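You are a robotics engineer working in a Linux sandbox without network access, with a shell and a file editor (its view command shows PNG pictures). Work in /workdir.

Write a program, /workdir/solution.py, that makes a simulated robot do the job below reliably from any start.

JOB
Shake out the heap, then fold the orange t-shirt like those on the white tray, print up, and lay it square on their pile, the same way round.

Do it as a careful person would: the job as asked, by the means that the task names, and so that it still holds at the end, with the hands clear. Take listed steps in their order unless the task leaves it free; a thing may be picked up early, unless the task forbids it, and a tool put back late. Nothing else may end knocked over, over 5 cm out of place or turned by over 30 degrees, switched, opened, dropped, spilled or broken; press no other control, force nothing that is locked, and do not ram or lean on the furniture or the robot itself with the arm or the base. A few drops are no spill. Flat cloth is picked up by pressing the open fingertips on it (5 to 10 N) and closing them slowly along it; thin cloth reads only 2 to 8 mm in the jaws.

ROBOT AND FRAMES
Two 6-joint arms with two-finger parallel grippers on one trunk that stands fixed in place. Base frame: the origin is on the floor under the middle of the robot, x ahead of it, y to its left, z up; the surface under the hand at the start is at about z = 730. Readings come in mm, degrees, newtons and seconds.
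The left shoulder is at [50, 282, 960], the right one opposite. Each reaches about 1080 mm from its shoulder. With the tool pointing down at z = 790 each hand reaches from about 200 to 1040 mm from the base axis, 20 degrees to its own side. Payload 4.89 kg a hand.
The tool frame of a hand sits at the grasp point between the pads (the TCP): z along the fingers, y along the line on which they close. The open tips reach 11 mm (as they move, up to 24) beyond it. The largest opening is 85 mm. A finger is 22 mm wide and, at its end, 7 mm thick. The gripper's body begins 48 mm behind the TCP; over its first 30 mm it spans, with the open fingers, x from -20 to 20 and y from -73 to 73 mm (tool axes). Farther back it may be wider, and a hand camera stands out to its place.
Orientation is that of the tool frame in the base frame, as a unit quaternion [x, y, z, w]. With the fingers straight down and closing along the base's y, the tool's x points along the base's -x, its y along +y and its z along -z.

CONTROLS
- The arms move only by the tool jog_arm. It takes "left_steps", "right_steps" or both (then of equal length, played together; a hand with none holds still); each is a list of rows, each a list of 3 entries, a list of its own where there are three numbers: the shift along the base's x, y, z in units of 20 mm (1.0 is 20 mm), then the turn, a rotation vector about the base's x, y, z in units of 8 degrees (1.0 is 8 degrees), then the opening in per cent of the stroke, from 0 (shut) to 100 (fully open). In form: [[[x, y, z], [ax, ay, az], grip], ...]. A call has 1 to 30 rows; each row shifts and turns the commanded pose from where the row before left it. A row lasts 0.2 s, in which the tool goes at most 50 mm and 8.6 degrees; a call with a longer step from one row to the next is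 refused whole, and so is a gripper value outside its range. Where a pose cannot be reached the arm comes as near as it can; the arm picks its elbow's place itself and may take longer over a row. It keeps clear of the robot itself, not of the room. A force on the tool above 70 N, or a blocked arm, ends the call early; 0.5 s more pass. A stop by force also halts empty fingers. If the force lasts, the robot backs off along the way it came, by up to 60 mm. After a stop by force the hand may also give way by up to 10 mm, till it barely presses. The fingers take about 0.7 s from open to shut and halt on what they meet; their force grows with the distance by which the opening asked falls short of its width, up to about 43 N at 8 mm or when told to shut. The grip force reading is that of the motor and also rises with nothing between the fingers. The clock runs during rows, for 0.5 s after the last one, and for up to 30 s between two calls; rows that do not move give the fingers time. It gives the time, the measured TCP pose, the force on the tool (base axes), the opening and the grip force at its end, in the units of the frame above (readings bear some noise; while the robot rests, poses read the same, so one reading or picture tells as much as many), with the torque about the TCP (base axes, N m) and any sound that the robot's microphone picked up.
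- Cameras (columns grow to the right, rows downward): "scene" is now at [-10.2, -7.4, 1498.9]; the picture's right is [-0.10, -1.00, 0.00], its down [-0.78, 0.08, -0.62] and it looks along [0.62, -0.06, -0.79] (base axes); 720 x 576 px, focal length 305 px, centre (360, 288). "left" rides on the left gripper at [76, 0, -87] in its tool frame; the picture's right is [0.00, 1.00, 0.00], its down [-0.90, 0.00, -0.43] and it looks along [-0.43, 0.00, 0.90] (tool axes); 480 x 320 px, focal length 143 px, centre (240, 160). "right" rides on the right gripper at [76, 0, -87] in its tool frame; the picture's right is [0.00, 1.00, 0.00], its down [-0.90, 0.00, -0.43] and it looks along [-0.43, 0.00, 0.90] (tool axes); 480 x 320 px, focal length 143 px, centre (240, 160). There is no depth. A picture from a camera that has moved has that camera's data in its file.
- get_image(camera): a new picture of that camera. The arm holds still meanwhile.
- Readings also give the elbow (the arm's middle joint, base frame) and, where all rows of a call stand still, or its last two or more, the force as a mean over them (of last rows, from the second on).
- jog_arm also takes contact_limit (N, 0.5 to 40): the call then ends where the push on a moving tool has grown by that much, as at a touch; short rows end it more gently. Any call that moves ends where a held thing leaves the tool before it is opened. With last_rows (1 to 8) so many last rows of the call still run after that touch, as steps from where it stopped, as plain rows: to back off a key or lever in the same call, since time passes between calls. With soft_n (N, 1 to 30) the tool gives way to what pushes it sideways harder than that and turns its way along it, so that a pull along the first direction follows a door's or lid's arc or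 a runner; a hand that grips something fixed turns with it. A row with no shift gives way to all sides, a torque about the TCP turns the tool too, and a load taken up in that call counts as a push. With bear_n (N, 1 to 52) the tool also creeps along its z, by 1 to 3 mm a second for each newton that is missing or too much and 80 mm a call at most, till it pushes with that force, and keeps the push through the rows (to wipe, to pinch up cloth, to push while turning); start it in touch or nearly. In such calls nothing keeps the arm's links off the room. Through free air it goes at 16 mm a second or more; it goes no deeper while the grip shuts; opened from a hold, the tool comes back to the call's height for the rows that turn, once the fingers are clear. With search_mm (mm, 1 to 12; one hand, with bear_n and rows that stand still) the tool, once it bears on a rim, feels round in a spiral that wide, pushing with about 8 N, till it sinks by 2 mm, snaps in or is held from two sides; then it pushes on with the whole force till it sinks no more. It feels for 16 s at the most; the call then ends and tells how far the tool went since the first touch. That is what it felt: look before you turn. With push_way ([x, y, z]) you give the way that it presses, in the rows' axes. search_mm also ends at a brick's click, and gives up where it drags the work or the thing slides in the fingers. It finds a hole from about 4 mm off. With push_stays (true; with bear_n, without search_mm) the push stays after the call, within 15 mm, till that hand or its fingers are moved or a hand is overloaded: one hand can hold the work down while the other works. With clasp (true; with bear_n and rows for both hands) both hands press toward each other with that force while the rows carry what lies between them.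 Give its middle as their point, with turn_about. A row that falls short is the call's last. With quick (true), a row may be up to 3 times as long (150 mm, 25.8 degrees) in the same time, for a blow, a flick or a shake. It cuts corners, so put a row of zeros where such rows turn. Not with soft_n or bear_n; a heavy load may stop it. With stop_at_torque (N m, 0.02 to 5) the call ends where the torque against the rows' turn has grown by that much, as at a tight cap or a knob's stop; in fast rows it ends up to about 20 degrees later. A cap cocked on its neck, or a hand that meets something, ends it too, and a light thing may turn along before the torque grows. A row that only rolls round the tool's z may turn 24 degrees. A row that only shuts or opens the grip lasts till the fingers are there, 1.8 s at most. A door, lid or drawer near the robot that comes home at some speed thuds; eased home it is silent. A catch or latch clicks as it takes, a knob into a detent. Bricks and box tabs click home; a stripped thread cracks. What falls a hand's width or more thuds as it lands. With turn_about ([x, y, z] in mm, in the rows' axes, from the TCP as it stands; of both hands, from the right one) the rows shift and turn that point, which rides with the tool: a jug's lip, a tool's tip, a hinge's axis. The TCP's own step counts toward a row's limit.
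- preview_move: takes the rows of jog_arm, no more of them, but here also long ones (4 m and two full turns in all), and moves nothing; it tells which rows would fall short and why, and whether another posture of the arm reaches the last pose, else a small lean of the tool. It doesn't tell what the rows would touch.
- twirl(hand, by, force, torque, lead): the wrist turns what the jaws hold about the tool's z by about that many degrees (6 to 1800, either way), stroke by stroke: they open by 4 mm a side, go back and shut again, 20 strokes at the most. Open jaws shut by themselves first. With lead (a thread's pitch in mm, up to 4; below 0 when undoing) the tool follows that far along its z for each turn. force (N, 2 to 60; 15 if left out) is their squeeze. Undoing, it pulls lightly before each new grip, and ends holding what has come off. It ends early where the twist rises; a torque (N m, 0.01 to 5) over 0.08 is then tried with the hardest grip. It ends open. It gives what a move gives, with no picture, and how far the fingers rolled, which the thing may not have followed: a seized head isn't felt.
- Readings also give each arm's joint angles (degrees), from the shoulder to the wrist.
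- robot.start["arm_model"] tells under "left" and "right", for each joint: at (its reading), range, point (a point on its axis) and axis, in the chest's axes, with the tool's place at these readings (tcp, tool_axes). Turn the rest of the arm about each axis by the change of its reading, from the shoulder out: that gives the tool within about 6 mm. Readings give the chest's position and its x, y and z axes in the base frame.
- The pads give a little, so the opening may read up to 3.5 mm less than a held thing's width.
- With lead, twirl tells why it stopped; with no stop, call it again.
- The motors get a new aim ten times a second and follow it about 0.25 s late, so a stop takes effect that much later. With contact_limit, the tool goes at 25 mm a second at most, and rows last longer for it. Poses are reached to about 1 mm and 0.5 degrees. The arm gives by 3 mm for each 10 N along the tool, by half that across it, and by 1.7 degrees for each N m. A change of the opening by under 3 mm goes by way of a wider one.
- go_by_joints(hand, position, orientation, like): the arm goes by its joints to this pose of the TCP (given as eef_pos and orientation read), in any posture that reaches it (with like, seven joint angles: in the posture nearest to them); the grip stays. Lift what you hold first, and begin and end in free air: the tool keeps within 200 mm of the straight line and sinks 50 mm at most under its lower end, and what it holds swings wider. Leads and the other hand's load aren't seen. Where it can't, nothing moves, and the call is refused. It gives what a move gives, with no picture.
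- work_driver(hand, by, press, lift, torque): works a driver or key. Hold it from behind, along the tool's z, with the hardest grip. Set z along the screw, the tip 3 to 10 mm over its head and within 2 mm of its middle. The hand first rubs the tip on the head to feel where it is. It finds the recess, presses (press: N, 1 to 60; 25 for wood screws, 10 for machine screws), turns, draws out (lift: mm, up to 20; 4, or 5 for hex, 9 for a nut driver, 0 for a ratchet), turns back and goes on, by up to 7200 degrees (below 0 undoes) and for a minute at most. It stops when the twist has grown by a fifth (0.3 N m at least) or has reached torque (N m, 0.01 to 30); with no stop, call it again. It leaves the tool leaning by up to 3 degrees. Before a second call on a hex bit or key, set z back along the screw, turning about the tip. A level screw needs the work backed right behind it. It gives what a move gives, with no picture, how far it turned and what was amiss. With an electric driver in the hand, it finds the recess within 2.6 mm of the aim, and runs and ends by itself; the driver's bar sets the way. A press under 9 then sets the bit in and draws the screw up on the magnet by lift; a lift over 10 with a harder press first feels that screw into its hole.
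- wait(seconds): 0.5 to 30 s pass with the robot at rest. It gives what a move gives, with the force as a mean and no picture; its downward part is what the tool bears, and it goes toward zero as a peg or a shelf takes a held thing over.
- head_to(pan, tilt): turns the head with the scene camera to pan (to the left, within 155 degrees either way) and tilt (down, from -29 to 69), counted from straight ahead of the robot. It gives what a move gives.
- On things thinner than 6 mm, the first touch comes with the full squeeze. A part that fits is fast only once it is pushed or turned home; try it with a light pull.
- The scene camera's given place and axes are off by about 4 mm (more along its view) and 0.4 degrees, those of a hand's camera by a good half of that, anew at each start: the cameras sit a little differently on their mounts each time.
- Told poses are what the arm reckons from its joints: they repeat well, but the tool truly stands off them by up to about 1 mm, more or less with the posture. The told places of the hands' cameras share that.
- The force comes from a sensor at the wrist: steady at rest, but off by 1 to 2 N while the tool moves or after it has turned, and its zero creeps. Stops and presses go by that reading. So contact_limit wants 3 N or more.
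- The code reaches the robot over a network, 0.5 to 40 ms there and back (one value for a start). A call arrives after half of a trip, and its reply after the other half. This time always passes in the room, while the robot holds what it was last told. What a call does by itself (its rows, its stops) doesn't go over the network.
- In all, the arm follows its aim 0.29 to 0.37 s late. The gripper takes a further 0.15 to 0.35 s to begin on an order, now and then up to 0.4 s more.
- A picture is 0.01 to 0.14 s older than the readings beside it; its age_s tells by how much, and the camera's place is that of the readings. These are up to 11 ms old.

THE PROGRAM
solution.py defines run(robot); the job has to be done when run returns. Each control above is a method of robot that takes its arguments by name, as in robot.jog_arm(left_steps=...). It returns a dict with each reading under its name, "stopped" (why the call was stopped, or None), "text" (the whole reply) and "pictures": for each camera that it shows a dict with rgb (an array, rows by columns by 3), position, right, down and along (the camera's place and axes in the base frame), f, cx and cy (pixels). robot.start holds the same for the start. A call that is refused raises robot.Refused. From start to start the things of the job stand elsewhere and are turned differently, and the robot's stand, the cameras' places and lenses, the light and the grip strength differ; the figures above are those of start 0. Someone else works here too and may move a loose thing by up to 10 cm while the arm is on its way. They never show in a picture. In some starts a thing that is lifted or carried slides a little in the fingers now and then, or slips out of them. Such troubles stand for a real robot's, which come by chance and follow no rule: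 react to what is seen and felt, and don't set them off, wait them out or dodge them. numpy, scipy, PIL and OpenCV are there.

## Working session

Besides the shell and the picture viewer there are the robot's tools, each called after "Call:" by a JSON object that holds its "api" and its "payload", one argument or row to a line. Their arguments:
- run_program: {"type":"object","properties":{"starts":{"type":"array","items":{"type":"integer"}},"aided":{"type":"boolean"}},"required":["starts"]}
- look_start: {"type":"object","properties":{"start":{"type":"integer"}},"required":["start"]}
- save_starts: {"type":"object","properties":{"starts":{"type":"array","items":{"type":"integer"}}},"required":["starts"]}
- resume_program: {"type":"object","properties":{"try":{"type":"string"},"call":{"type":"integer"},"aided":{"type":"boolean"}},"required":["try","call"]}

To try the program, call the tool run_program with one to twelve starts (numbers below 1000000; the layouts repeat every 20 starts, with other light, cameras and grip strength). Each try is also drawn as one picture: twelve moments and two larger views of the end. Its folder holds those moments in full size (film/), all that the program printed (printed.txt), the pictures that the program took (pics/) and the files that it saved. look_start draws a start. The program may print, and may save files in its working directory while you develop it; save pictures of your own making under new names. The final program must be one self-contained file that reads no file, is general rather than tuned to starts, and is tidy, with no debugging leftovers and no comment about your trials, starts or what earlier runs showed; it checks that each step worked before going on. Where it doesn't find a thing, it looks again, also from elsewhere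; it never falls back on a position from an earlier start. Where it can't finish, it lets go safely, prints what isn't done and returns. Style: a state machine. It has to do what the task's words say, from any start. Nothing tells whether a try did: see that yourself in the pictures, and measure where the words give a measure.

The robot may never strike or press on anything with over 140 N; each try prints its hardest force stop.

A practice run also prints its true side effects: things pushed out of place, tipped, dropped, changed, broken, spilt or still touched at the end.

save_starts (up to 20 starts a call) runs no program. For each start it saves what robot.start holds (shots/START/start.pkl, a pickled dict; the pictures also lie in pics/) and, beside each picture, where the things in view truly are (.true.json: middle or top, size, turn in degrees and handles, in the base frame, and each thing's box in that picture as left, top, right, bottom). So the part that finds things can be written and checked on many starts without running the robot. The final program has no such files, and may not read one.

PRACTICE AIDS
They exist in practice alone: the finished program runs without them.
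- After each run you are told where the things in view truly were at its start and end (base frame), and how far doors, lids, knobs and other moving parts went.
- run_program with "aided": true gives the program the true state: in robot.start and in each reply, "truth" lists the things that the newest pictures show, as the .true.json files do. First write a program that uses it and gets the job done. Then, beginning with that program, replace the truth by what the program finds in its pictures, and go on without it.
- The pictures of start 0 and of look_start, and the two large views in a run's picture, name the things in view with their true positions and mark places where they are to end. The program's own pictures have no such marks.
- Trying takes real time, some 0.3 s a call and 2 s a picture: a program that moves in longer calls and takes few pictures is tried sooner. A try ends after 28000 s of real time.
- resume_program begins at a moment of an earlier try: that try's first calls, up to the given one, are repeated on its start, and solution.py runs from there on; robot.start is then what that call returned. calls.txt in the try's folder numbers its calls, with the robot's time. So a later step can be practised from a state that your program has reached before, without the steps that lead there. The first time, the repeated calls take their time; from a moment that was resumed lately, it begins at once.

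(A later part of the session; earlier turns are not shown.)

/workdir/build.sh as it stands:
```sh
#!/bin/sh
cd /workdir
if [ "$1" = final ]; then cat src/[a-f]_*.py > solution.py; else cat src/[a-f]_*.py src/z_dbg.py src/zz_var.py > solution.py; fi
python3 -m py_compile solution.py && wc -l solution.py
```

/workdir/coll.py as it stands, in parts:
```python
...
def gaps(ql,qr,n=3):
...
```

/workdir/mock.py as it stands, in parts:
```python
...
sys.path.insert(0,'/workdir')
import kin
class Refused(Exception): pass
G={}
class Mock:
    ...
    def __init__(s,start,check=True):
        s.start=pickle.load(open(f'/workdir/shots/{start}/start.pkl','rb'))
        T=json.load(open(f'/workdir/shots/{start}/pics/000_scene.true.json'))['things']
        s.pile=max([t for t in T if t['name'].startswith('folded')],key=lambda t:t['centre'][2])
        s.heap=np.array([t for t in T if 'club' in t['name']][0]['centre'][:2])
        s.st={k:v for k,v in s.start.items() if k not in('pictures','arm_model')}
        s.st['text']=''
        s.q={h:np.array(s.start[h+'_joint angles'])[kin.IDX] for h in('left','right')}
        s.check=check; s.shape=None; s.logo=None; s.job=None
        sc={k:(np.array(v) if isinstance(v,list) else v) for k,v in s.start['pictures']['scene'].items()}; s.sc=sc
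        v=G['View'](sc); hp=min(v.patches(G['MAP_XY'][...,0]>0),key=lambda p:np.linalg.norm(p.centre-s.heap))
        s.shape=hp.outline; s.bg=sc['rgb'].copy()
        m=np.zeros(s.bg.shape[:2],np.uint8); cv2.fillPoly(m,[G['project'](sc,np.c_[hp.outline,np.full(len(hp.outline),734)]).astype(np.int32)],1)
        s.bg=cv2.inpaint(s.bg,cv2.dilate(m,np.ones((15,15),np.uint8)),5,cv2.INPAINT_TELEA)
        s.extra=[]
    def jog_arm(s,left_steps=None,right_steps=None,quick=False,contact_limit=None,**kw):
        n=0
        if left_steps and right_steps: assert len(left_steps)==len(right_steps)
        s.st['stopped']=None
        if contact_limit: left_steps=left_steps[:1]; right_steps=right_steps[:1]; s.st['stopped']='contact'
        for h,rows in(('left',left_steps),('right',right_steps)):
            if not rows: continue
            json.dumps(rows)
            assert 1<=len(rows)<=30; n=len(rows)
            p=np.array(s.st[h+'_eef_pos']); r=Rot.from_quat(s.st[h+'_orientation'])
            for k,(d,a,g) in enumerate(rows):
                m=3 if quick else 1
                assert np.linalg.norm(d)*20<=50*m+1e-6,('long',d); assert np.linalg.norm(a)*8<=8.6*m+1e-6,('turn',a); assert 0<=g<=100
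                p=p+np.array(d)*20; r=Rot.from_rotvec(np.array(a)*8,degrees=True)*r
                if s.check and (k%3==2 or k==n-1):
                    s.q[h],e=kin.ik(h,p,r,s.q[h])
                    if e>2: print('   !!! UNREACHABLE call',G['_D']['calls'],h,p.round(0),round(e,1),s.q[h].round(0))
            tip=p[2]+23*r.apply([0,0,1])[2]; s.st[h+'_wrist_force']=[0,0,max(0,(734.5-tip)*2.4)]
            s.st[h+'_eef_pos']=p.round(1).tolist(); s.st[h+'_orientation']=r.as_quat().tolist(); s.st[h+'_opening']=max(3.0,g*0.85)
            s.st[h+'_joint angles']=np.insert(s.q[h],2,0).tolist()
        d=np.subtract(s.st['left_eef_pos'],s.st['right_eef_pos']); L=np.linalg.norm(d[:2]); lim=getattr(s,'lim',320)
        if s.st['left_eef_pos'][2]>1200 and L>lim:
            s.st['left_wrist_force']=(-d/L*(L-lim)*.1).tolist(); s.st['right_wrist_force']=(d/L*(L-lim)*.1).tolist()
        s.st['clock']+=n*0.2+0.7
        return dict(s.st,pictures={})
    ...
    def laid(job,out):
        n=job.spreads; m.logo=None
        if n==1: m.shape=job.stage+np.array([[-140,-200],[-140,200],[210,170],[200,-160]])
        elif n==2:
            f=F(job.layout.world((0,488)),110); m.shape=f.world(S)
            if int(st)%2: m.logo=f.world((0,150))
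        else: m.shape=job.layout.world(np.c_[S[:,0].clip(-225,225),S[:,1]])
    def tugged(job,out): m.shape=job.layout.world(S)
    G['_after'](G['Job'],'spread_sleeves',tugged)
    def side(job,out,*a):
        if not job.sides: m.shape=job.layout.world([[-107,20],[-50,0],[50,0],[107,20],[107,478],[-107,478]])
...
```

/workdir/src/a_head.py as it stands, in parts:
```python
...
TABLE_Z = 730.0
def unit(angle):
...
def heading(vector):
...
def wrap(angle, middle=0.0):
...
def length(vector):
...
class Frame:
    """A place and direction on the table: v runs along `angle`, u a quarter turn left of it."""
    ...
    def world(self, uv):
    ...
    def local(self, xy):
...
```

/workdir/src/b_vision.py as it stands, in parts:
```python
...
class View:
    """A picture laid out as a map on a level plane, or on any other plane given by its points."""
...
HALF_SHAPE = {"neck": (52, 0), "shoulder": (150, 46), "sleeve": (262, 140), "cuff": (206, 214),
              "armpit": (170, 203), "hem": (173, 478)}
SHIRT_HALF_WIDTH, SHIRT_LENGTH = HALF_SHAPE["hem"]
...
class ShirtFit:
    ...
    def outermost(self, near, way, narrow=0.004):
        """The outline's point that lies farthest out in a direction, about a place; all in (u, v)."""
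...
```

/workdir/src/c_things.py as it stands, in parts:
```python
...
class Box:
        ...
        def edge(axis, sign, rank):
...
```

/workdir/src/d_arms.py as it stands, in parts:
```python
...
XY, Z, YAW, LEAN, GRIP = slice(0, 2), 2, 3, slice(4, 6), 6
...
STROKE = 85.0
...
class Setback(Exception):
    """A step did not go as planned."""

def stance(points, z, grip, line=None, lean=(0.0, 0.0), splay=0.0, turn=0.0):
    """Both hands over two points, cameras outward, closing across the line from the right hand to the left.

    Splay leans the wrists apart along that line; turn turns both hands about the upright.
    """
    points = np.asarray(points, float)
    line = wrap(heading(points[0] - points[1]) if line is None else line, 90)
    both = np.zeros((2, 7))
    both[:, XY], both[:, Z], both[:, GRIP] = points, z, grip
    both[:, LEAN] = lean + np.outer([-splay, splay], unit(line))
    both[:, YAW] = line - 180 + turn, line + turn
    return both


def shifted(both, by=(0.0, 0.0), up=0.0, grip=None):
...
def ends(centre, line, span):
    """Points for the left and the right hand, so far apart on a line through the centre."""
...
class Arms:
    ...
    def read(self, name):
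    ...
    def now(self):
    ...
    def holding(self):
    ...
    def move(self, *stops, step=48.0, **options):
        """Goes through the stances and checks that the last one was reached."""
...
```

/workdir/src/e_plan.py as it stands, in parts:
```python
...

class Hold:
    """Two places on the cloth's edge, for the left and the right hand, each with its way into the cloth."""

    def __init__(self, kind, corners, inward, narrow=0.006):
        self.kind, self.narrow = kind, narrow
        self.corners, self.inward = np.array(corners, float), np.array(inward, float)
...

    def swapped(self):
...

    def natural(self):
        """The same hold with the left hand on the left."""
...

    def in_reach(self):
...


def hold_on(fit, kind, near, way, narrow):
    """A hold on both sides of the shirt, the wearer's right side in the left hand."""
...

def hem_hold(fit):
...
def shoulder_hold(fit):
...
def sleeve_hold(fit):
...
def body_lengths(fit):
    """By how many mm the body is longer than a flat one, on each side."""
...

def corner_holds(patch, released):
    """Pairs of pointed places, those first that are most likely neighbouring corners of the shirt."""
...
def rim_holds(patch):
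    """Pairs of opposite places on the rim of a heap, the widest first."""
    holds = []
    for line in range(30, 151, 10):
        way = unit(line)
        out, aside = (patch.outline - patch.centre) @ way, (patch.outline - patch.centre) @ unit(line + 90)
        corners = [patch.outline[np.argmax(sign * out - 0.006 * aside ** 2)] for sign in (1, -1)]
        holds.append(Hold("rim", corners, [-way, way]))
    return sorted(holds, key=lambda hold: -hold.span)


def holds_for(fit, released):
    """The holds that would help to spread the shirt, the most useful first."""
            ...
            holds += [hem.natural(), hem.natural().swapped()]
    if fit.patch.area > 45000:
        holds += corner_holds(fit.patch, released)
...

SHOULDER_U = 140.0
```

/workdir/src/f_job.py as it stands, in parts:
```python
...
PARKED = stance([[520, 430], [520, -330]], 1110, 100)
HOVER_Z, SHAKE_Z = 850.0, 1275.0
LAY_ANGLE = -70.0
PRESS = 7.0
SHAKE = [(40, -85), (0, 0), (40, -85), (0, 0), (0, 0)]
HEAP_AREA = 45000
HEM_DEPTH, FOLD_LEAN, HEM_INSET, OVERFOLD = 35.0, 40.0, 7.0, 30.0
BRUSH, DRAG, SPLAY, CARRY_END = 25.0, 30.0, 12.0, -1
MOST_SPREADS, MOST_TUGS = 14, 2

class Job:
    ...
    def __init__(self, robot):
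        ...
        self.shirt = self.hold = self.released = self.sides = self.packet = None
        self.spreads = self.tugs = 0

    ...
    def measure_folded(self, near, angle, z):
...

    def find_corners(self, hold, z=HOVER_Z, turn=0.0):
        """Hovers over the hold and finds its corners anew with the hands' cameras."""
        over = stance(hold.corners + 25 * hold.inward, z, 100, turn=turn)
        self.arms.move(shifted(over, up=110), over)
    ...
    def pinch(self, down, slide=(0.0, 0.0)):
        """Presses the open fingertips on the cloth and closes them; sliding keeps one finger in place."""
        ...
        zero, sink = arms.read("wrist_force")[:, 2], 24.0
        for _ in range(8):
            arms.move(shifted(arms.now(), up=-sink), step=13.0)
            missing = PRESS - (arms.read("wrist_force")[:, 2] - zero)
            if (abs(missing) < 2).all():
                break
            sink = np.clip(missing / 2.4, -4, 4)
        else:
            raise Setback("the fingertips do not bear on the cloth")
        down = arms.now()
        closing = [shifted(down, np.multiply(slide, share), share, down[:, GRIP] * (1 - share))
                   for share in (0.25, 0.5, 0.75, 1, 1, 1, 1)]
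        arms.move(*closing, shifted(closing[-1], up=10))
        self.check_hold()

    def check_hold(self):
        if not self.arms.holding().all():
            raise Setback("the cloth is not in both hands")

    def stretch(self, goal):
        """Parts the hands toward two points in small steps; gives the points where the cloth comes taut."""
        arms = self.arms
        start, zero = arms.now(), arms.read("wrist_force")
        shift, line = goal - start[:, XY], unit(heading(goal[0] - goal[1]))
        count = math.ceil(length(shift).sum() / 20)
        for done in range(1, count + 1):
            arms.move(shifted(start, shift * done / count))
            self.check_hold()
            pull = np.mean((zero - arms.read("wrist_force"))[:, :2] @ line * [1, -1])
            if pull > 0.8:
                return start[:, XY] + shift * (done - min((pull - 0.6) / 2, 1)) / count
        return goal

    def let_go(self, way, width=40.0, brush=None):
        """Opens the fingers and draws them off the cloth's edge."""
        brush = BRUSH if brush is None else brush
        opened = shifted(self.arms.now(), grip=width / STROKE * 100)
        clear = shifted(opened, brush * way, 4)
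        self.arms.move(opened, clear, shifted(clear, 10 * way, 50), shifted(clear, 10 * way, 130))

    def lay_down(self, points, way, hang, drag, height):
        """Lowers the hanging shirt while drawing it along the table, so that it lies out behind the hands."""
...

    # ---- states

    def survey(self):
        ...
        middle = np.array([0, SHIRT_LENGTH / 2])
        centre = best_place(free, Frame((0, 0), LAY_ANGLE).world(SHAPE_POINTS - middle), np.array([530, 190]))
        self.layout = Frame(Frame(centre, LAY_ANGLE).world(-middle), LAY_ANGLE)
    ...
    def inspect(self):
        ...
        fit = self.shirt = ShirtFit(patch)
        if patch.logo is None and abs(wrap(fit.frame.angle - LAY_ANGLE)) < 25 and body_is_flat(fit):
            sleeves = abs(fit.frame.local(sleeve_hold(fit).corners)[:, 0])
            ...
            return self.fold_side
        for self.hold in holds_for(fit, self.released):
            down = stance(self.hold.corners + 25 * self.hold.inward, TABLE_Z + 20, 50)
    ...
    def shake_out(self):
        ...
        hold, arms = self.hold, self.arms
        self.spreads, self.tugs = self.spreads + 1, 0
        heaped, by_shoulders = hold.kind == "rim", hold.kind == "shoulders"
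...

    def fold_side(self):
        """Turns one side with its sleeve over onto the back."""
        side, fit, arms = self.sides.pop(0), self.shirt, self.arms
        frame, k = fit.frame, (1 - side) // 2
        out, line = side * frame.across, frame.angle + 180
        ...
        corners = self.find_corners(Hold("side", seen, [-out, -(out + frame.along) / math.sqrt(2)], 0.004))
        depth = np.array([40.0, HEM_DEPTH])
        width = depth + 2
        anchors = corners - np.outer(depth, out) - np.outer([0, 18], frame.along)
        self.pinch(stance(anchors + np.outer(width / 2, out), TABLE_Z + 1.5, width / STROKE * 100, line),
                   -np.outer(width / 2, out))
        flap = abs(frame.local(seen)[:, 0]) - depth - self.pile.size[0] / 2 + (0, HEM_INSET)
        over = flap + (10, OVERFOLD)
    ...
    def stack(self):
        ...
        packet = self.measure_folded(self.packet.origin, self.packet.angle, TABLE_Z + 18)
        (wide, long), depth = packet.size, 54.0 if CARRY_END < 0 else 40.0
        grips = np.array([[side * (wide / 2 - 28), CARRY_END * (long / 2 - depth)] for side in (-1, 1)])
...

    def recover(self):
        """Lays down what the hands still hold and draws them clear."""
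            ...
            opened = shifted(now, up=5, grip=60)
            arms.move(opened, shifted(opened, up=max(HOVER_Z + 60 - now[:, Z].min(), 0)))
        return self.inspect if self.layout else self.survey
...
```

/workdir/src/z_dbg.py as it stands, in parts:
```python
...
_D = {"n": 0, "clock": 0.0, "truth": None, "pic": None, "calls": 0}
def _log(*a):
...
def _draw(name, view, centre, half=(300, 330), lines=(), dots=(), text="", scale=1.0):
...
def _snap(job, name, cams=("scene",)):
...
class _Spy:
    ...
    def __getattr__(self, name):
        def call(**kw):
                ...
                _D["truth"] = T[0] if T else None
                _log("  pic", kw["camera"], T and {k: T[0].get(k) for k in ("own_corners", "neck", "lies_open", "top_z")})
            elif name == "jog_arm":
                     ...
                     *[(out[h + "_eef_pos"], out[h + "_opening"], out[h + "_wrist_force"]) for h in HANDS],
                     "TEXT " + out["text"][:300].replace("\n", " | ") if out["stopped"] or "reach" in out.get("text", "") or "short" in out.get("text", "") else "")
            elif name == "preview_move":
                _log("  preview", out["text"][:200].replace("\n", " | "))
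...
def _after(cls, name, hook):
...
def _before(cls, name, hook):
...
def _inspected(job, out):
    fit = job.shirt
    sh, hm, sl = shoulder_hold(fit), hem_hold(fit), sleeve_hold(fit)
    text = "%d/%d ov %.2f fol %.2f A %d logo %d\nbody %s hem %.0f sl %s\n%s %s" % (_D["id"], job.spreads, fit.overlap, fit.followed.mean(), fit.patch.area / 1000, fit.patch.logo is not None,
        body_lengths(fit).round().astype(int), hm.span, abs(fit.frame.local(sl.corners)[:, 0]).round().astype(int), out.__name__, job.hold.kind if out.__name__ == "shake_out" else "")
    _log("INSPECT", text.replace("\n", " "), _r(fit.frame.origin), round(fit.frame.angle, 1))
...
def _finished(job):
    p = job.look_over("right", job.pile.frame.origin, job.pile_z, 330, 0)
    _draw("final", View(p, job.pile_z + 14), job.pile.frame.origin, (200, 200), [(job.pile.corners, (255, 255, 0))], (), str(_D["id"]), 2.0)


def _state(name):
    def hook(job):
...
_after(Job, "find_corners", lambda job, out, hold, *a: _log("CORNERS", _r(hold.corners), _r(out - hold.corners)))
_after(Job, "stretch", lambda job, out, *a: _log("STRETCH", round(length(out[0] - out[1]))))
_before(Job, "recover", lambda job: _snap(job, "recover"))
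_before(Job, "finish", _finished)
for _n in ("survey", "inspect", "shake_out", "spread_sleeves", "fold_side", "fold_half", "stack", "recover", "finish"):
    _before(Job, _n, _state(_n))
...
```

```bash
cd /workdir; python3 - <<'E'
p='src/e_plan.py'; s=open(p).read()
old=s[s.index('def hold_on('):s.index('def corner_holds(')]
new='''MARKS = {"sleeve": ((1, 0), 0.003), "hem": ((1, 1), 0.006), "shoulder": ((0, -1), 0.06)}


def mark(fit, name, side):
    """Where a corner of the shirt lies on one side, in (u, v), and the way from it into the cloth."""
    way, narrow = MARKS[name]
    near = (125, 34) if name == "shoulder" else HALF_SHAPE[name]
    way = np.multiply(way, (side, 1))
    return fit.outermost(np.multiply(near, (side, 1)), way, narrow), -way / length(way)


def hold_on(fit, kind, *names_and_sides):
    corners, inward = zip(*[mark(fit, name, side) for name, side in names_and_sides])
    return Hold(kind, fit.frame.world(corners), inward @ fit.frame.axes, 0.004)


def side_hold(fit, side):
    return hold_on(fit, "side", ("sleeve", side), ("hem", side))


def shortfalls(fit):
    """By how many mm each sleeve, each side of the body and the hem are shorter than on a flat shirt."""
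    sleeves, hems, tops = [np.array([mark(fit, name, side)[0] for side in (1, -1)]) for name in MARKS]
    return (HALF_SHAPE["sleeve"][0] - abs(sleeves[:, 0]), SHIRT_LENGTH - 33 - (hems - tops)[:, 1],
            2 * SHIRT_HALF_WIDTH - length(hems[0] - hems[1]))


def lies_flat(fit, slack):
    sleeves, body, hem = shortfalls(fit)
    return fit.overlap > 0.95 - slack / 500 and max(*sleeves, *body, hem) < slack


'''
s=s.replace(old,new)
old=s[s.index('    holds = []\n    if fit.overlap > 0.74'):s.index('    if fit.patch.area > 45000')]
new='''    holds = []
    if fit.overlap > 0.72:
        sleeves, _, hem = shortfalls(fit)
        right = 1 if fit.patch.logo is None else -1
        first = right if sleeves[(1 - right) // 2] < 25 else -right
        holds += [side_hold(fit, side) for side in (first, -first) if sleeves[(1 - side) // 2] < 85]
        if hem < 60:
            hold = hold_on(fit, "corners", ("hem", 1), ("hem", -1)).natural()
            holds += [hold, hold.swapped()]
'''
s=s.replace(old,new).replace("\n\nSHOULDER_U = 140.0","").replace("fit.patch.area > 45000","fit.patch.area > HEAP_AREA").replace("class Hold:","HEAP_AREA = 45000\n\n\nclass Hold:")
open(p,'w').write(s.rstrip()+"\n")

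p='src/f_job.py'; s=open(p).read()
s=s.replace("HEAP_AREA = 45000\n","")
s=s.replace("BRUSH, DRAG, SPLAY, CARRY_END = 25.0, 30.0, 12.0, -1\nMOST_SPREADS, MOST_TUGS = 14, 2","BRUSH, DRAG, SPLAY, SIDE_SPAN, LAY_STEP, FOLD_DEPTH = 25.0, 30.0, 12.0, 330.0, 48.0, 40.0\nMOST_SPREADS = 14")
s=s.replace("self.spreads = self.tugs = 0","self.spreads = 0")
s=s.replace("def find_corners(self, hold, z=HOVER_Z, turn=0.0):","def find_corners(self, hold, z=HOVER_Z):").replace("z, 100, turn=turn)","z, 100)")
old=s[s.index('        for _ in range(8):'):s.index('    # ---- states')]
new='''        for _ in range(8):
            arms.move(shifted(arms.now(), up=-sink), step=13.0)
            missing = PRESS - (arms.read("wrist_force")[:, 2] - zero)
            if (abs(missing) < 2.5).all():
                break
            sink = np.clip(missing / 1.8, -4, 4)
        else:
            raise Setback("the fingertips do not bear on the cloth")
        down = arms.now()
        closing = [shifted(down, np.multiply(slide, share), share, down[:, GRIP] * (1 - share))
                   for share in (0.2, 0.4, 0.6, 0.8, 1, 1)]
        arms.move(*closing, shifted(closing[-1], up=10))
        self.check_hold()

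    def check_hold(self):
        if not self.arms.holding().all():
            raise Setback("the cloth is not in both hands")

    def stretch(self, span, most):
        """Parts the hands in small steps until the cloth between them is taut; gives their distance."""
        arms = self.arms
        centre, zero, pull = arms.now()[:, XY].mean(0), arms.read("wrist_force")[:, 1], 0.0
        while span < most and pull < 1.3:
            span = min(span + (22 if pull < 0.6 else 12), most)
            arms.move(stance(ends(centre, 90, span), SHAKE_Z, 0))
            self.check_hold()
            pull = np.mean((zero - arms.read("wrist_force")[:, 1]) * [1, -1])
        return span - 6 * max(pull - 1.2, 0)

    def let_go(self, way, width=40.0, brush=None):
        """Opens the fingers and draws them off the cloth's edge."""
        brush = BRUSH if brush is None else brush
        opened = shifted(self.arms.now(), grip=width / STROKE * 100)
        clear = shifted(opened, brush * way, 4)
        self.arms.move(opened, clear, shifted(clear, 10 * way, 50), shifted(clear, 10 * way, 130))

    def lay_down(self, points, way, hang, height, lean=0.0):
        """Lowers the hanging shirt while drawing it along the table, so that it lies out behind the hands."""
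        def at(back, up, tilt):
            return stance(points - back * way, TABLE_Z + up, 0, lean=-tilt * way)

        over = at(hang + 25, max(hang + 40, SHAKE_Z - TABLE_Z), lean)
        self.arms.move(over, over, over, at(hang + 25, hang + 25, lean))
        self.arms.move(at(hang - 140, hang - 110, lean), at(0, height, 0), step=LAY_STEP)
        self.released = points
        self.let_go(way)

    def lay_on_stage(self, span):
        self.lay_down(ends((max(self.stage[0] - 150, 375), self.stage[1]), 90, span), unit(180), 430, 20)

'''
s=s.replace(old,new)
s=s.replace("np.array([530, 190]))","np.array([595, 190]))")
old=s[s.index('        if patch.logo is None and abs(wrap'):s.index('        for self.hold in holds_for')]
new='''        in_place = abs(wrap(fit.frame.angle - LAY_ANGLE)) < 15 and length(fit.frame.origin - self.layout.origin) < 90
        if patch.logo is None and in_place and lies_flat(fit, 22 + 8 * max(self.spreads - 3, 0)):
            self.sides = [1, -1]
            return self.fold_side
'''
s=s.replace(old,new)
old=s[s.index('        self.spreads, self.tugs = self.spreads'):s.index('    def fold_side(')]
new='''        self.spreads += 1
        heaped, width = hold.kind == "rim", 38 if hold.kind == "side" else 42
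        corners = self.find_corners(hold, HOVER_Z + 50 * heaped)
        line = Frame(corners[1], heading(corners[0] - corners[1]))
        into = np.sign(hold.inward.sum(0) @ line.across) * line.across * (not heaped)
        points = corners + hold.inward * ([[18], [25]] if hold.kind == "side" else 25)
        span = max(length(points[0] - points[1]), 150)
        points = ends(points.mean(0), heading(points[0] - points[1]), span)
        self.pinch(stance(points, TABLE_Z + (4 if heaped else 0.5), width / STROKE * 100), into * width / 2)
        most = SIDE_SPAN if hold.kind == "side" else 540
        centre, span = self.stage - (20, 0), np.clip(span - 15, 170, most)
        arms.move(shifted(arms.now(), up=200), stance(ends(centre, 90, span), SHAKE_Z, 0))
        self.check_hold()
        span = self.stretch(span, most)
        taut = stance(ends(centre, 90, span), SHAKE_Z, 0)
        arms.move(taut, *[shifted(taut, (ahead, 0), up) for ahead, up in SHAKE], step=145.0, quick=True)
        self.check_hold()
        if hold.kind == "side":
            sleeve, hem = self.layout.world([np.subtract(HALF_SHAPE["sleeve"], (37, 0)), np.subtract(HALF_SHAPE["hem"], (37, 18))])
            line = heading(sleeve - hem)
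            self.lay_down(ends((sleeve + hem) / 2, line, span), unit(line - 90), 465 + DRAG, 14, 30)
        else:
            self.lay_on_stage(span)
        return self.inspect

'''
s=s.replace(old,new)
old=s[s.index('        frame, k = fit.frame, (1 - side)'):s.index('        depth = np.array([40.0, HEM_DEPTH])')]
new='''        frame, hold = fit.frame, side_hold(fit, side)
        out, line = side * frame.across, frame.angle + 180
        corners = self.find_corners(hold)
'''
s=s.replace(old,new).replace("abs(frame.local(seen)[:, 0])","abs(frame.local(hold.corners)[:, 0])").replace("TABLE_Z + 1.5, width","TABLE_Z + 0.5, width")
old=s[s.index('        (wide, long), depth = packet.size'):s.index('    def recover(')]
new='''        (wide, long), depth = packet.size, FOLD_DEPTH
        grips = np.array([[side * (wide / 2 - 28), long / 2 - depth] for side in (-1, 1)])
        way, width = -packet.frame.along, depth + 8
        self.pinch(stance(packet.frame.world(grips) - width / 2 * way, TABLE_Z + 4, width / STROKE * 100, splay=SPLAY),
                   width / 2 * way)
        hang, forward = long - 10, -self.pile.frame.along
        raised = stance(packet.frame.world(grips) + 0.8 * hang * way, TABLE_Z + hang + 10, 0, splay=SPLAY)
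        grips[:, 1] = long / 2 - 10
        end = stance(self.pile.frame.world(grips), self.pile_z + 16, 0, lean=-22 * forward, splay=SPLAY)
        start = stance(end[:, XY] + (hang + 25) * forward, self.pile_z + hang + 15, 0, splay=SPLAY)
        over = shifted(start, up=40)
        arms.move(raised, shifted(raised, up=over[0, Z] - raised[0, Z]), over, over, over, step=35.0)
        self.check_hold()
        arms.move(start, end, step=25.0)
        opened = shifted(arms.now(), grip=40)
        arms.move(opened, shifted(opened, 15 * forward, 45), shifted(opened, 70 * forward, 150))
        return self.finish

'''
s=s.replace(old,new)
s=s.replace("arms.move(opened, shifted(opened, up=max(HOVER_Z + 60 - now[:, Z].min(), 0)))","arms.move(opened, shifted(opened, (40, 0), 40), shifted(opened, (60, 0), max(HOVER_Z + 60 - now[:, Z].min(), 40)))")
open(p,'w').write(s)

p='src/d_arms.py'; s=open(p).read()
s=s.replace(", splay=0.0, turn=0.0):",", splay=0.0):").replace("line - 180 + turn, line + turn","line - 180, line").replace("; turn turns both hands about the upright.",".")
open(p,'w').write(s)

p='src/z_dbg.py'; s=open(p).read()
s=s.replace("    sh, hm, sl = shoulder_hold(fit), hem_hold(fit), sleeve_hold(fit)\n","    sl, body, hem = shortfalls(fit)\n")
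s=s.replace("body_lengths(fit).round().astype(int), hm.span, abs(fit.frame.local(sl.corners)[:, 0]).round().astype(int)","body.round().astype(int), hem, sl.round().astype(int)")
s=s.replace(' "spread_sleeves",','').replace('round(length(out[0] - out[1]))','round(out)')
s=s.replace('("own_corners", "neck", "lies_open", "top_z")','("own_corners", "neck", "lies_open", "top_z", "centre", "corners")')
s=s.replace('"TEXT " + out["text"][:300].replace("\\n", " | ") if','"TEXT " + out["text"].replace("\\n", " | ") if')
s=s.replace('''    _draw("final", View(p, job.pile_z + 14)''','''    _snap(job, "side", ())
    _draw("final", View(p, job.pile_z + 14)''').replace('    _snap(job, "side", ())\n','')
s=s.replace('''def _state(name):''','''def _profile(job, name, frame, z):
    """side view from the left hand, leaning"""
    both = PARKED.copy()
    both[0, XY], both[0, Z], both[0, YAW], both[0, LEAN] = frame.origin + (0, 235), z + 15, -90, (0, -35)
    job.arms.move(shifted(both, up=np.array([200, 0])), both)
    _snap(job, name, ("left",))
    job.arms.move(shifted(both, up=np.array([200, 0])))


def _state(name):''')
s=s.replace('_before(Job, "finish", _finished)','_before(Job, "finish", _finished)\n_before(Job, "finish", lambda job: _profile(job, "profile", job.pile.frame, job.pile_z))')
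open(p,'w').write(s)

p='mock.py'; s=open(p).read()
old=s[s.index("        elif n==2:"):s.index("    def side(")]
new='''        elif n==2:
            f=F(job.stage+(310,0),180); m.shape=f.world(S)
            if int(st)%2: m.logo=f.world((0,150))
        else:
            m.shape=job.layout.world(S)
            if n==3: m.logo=job.layout.world((0,150))
'''
s=s.replace(old,new).replace("getattr(s,'lim',320)","getattr(s,'lim',300 if s.job_n<3 else 370)").replace("s.job=None","s.job_n=1").replace("n=job.spreads; m.logo=None","n=job.spreads; m.logo=None; m.job_n=n+1")
s=s.replace("import kin\n","import kin,coll\n")
s=s.replace("        n=0\n","        n=0; Q={}\n").replace("                    if e>2:","                    Q.setdefault(k,{})[h]=s.q[h].copy()\n                    if e>2:")
s=s.replace("        d=np.subtract(s.st['left_eef_pos']","""        g=min([coll.gaps(q['left'],q['right'],1)[0] for q in Q.values()],default=(99,))
        if g[0]<45: G['_log']('!!! NEAR',g,s.st['left_eef_pos'],s.st['right_eef_pos'])
        d=np.subtract(s.st['left_eef_pos']""")
s=s.replace("[[-140,-200],[-140,200],[210,170],[200,-160]]","[[-140,-200],[-140,200],[110,160],[100,-150]]")
open(p,'w').write(s)
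E
cat > src/zz_var.py <<'E'


def _variant(s):
    g = globals()
    _D["cap"] = 175
    g["SIDE_SPAN"] = (318.0, 336.0)[s % 2]
    g["DRAG"] = (5.0, 35.0)[s // 2 % 2]
    g["LAY_STEP"] = (48.0, 30.0, 48.0)[s % 3]
    g["HEM_DEPTH"] = (35.0, 26.0)[s // 3 % 2]
    g["HEM_INSET"] = (0.0, 7.0)[s % 2]
    g["OVERFOLD"] = (30.0, 15.0)[s // 2 % 2]
    g["FOLD_DEPTH"] = (40.0, 28.0)[s // 4 % 2]
    _log("VARIANT", s, SIDE_SPAN, DRAG, LAY_STEP, HEM_DEPTH, HEM_INSET, OVERFOLD, FOLD_DEPTH)


_before(Job, "lay_down", lambda job, *a: _snap(job, "hang"))
_after(Job, "fold_side", lambda job, out: job.measure_folded(job.shirt.frame.world((0, 240)), job.shirt.frame.angle, 740) if job.sides else None)
_after(Job, "check_hold", lambda job, out: _snap(job, "carry") if job.packet is not None and job.arms.now()[0, Z] > 900 else None)
_flat = lies_flat
lies_flat = lambda fit, slack: _flat(fit, 30 if slack < 25 else 40 if slack < 35 else 65)
E
./build.sh && python3 mock.py 0 1 7 9 2>&1 | cut -c10-200 | grep -v "CORNERS\|preview\|PILE\|FOLDED"
```

```text
1054 solution.py
.29999999999995
t=0.0 #0 VARIANT 0 318.0 5.0 48.0 35.0 0.0 30.0 40.0
t=7.3 #6 LAYOUT [513.3, 414.6] [510.0, 180.0]
t=13.1 #11 INSPECT 0/0 ov 0.17 fol 0.18 A 29 logo 0 body [266 354] hem 326 sl [  7 243] shake_out rim [619.9, -181.1] 60.4
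t=31.2 #26 STRETCH 317
t=44.1 #34 INSPECT 0/1 ov 0.47 fol 0.38 A 88 logo 0 body [194 205] hem 34 sl [79 45] shake_out corners [140.6, 214.4] 355.9
t=58.6 #45 STRETCH 315
t=71.5 #53 INSPECT 0/2 ov 0.98 fol 1.00 A 175 logo 0 body [-6 -6] hem 4 sl [0 0] shake_out side [822.3, 180.8] 180.0
t=86.2 #62 STRETCH 318
t=99.3 #70 INSPECT 0/3 ov 0.99 fol 1.00 A 174 logo 1 body [-4  3] hem -0 sl [1 0] shake_out side [515.3, 414.7] 289.9
t=111.8 #79 STRETCH 318
t=124.9 #86 INSPECT 0/4 ov 0.99 fol 1.00 A 174 logo 0 body [-4  3] hem -0 sl [1 0] fold_side  [515.3, 414.7] 289.9
t=214.3 #134 END

.20000000000002
t=0.0 #0 VARIANT 1 336.0 5.0 30.0 35.0 7.0 30.0 40.0
t=7.3 #6 LAYOUT [513.3, 414.6] [520.0, 200.0]
t=13.1 #11 INSPECT 1/0 ov 0.18 fol 0.19 A 31 logo 0 body [262 354] hem 322 sl [  8 254] shake_out rim [617.0, -180.6] 59.3
t=30.3 #25 STRETCH 315
t=44.8 #33 INSPECT 1/1 ov 0.47 fol 0.37 A 89 logo 0 body [201 194] hem -52 sl [106 106] shake_out corners [858.4, 204.2] 179.8
t=59.3 #44 STRETCH 314
t=73.8 #52 INSPECT 1/2 ov 0.99 fol 1.00 A 176 logo 1 body [-5 -6] hem 1 sl [0 0] shake_out side [832.7, 200.8] 180.0
t=73.8 #52 !!! NEAR (33, 'upper', 'w2') [693.3, 437.6, 873.0] [372.0, 355.7, 873.0]
t=83.7 #59 !!! NEAR (44, 'upper', 'w2') [500.0, 358.5, 1298.0] [500.0, 41.4, 1298.0]
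t=88.3 #61 STRETCH 336
t=103.2 #69 INSPECT 1/3 ov 0.99 fol 1.00 A 175 logo 1 body [ 0 -6] hem 3 sl [-1  0] shake_out side [514.9, 414.8] 290.0
t=115.9 #78 STRETCH 336
t=130.8 #85 INSPECT 1/4 ov 0.99 fol 1.00 A 175 logo 0 body [ 0 -6] hem 3 sl [-1  0] fold_side  [514.9, 414.8] 290.0
t=203.8 #125 !!! NEAR (38, 'grip', 'shoulder') [260.2, -299.5, 833.3] [262.0, -463.6, 833.3]
t=220.2 #133 END

.6
t=0.0 #0 VARIANT 7 336.0 35.0 30.0 35.0 7.0 15.0 28.0
t=7.3 #6 LAYOUT [533.3, 414.6] [520.0, 150.0]
t=13.5 #11 INSPECT 7/0 ov 0.20 fol 0.21 A 35 logo 0 body [280 265] hem 342 sl [256  22] shake_out rim [855.8, -112.2] 215.0
t=29.7 #23 STRETCH 315
t=44.2 #31 INSPECT 7/1 ov 0.48 fol 0.37 A 89 logo 0 body [200 195] hem -52 sl [105 106] shake_out corners [857.5, 155.9] 179.9
t=58.7 #42 STRETCH 314
t=73.2 #50 INSPECT 7/2 ov 0.99 fol 1.00 A 176 logo 1 body [-6 -5] hem 2 sl [0 0] shake_out side [831.5, 149.5] 179.9
t=87.5 #59 STRETCH 336
t=102.6 #67 INSPECT 7/3 ov 0.99 fol 1.00 A 175 logo 1 body [-3 -1] hem -1 sl [ 1 -1] shake_out side [534.9, 414.9] 290.0
t=114.9 #76 STRETCH 336
t=130.0 #83 INSPECT 7/4 ov 0.99 fol 1.00 A 175 logo 0 body [-3 -1] hem -1 sl [ 1 -1] fold_side  [534.9, 414.9] 290.0
t=218.6 #131 END

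.70000000000002
t=0.0 #0 VARIANT 9 336.0 5.0 48.0 26.0 7.0 30.0 40.0
t=7.3 #6 LAYOUT [513.3, 414.6] [520.0, 200.0]
t=13.1 #11 INSPECT 9/0 ov 0.19 fol 0.19 A 33 logo 0 body [285 262] hem 346 sl [245  25] shake_out rim [759.0, -5.2] 215.3
t=29.8 #24 STRETCH 315
t=42.7 #32 INSPECT 9/1 ov 0.48 fol 0.37 A 89 logo 0 body [200 191] hem -49 sl [104 104] shake_out corners [857.3, 204.7] 179.6
t=57.4 #43 STRETCH 315
t=70.3 #51 INSPECT 9/2 ov 0.98 fol 1.00 A 176 logo 1 body [-6 -5] hem -1 sl [-1 -1] shake_out side [832.4, 200.1] 179.9
t=70.3 #51 !!! NEAR (32, 'upper', 'w2') [692.3, 438.5, 873.0] [371.3, 357.0, 873.0]
t=80.2 #58 !!! NEAR (44, 'upper', 'w2') [500.0, 358.6, 1298.0] [500.0, 41.4, 1298.0]
t=84.8 #60 STRETCH 336
t=97.9 #68 INSPECT 9/3 ov 0.98 fol 1.00 A 176 logo 1 body [-3 -5] hem -2 sl [2 0] shake_out side [515.5, 414.5] 289.9
t=110.6 #77 STRETCH 336
t=123.7 #84 INSPECT 9/4 ov 0.98 fol 1.00 A 176 logo 0 body [-3 -5] hem -2 sl [2 0] fold_side  [515.5, 414.5] 289.9
t=212.7 #132 END
```

```bash
cd /workdir; python3 - <<'E'
p='src/f_job.py'; s=open(p).read()
s=s.replace("def lay_down(self, points, way, hang, height, lean=0.0):","def lay_down(self, points, way, hang, height, drag=0.0, lean=0.0):")
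old=s[s.index("        over = at(hang + 25, max("):s.index("        self.released = points")]
new='''        over = at(hang + drag + 25, max(hang + 40, SHAKE_Z - TABLE_Z), lean)
        self.arms.move(over, over, over, at(hang + drag + 25, hang + 25, lean))
        self.arms.move(at(hang + drag - 140, hang - 110, lean), at(0, height, 0), step=LAY_STEP)
'''
s=s.replace(old,new).replace("465 + DRAG, 14, 30)","470, 14, DRAG, 30)").replace("lean=-22 * forward","lean=-26 * forward")
open(p,'w').write(s)
E
./build.sh && python3 mock.py 1 2 3 2>&1 | cut -c1-200 | grep "!!!\|END\|Error\|Trace\|line"
```

```text
1054 solution.py
END 1 220.20000000000002
02:26:23 t=73.8 #52 !!! NEAR (33, 'upper', 'w2') [693.3, 437.6, 873.0] [372.0, 355.7, 873.0]
02:26:23 t=83.7 #59 !!! NEAR (44, 'upper', 'w2') [500.0, 358.5, 1298.0] [500.0, 41.4, 1298.0]
02:26:28 t=220.2 #133 END
END 2 213.20000000000002
02:26:36 t=213.2 #133 END
END 3 213.90000000000003
02:26:39 t=71.7 #53 !!! NEAR (36, 'upper', 'w2') [705.0, 430.2, 873.0] [378.3, 344.8, 873.0]
02:26:44 t=213.9 #134 END
```

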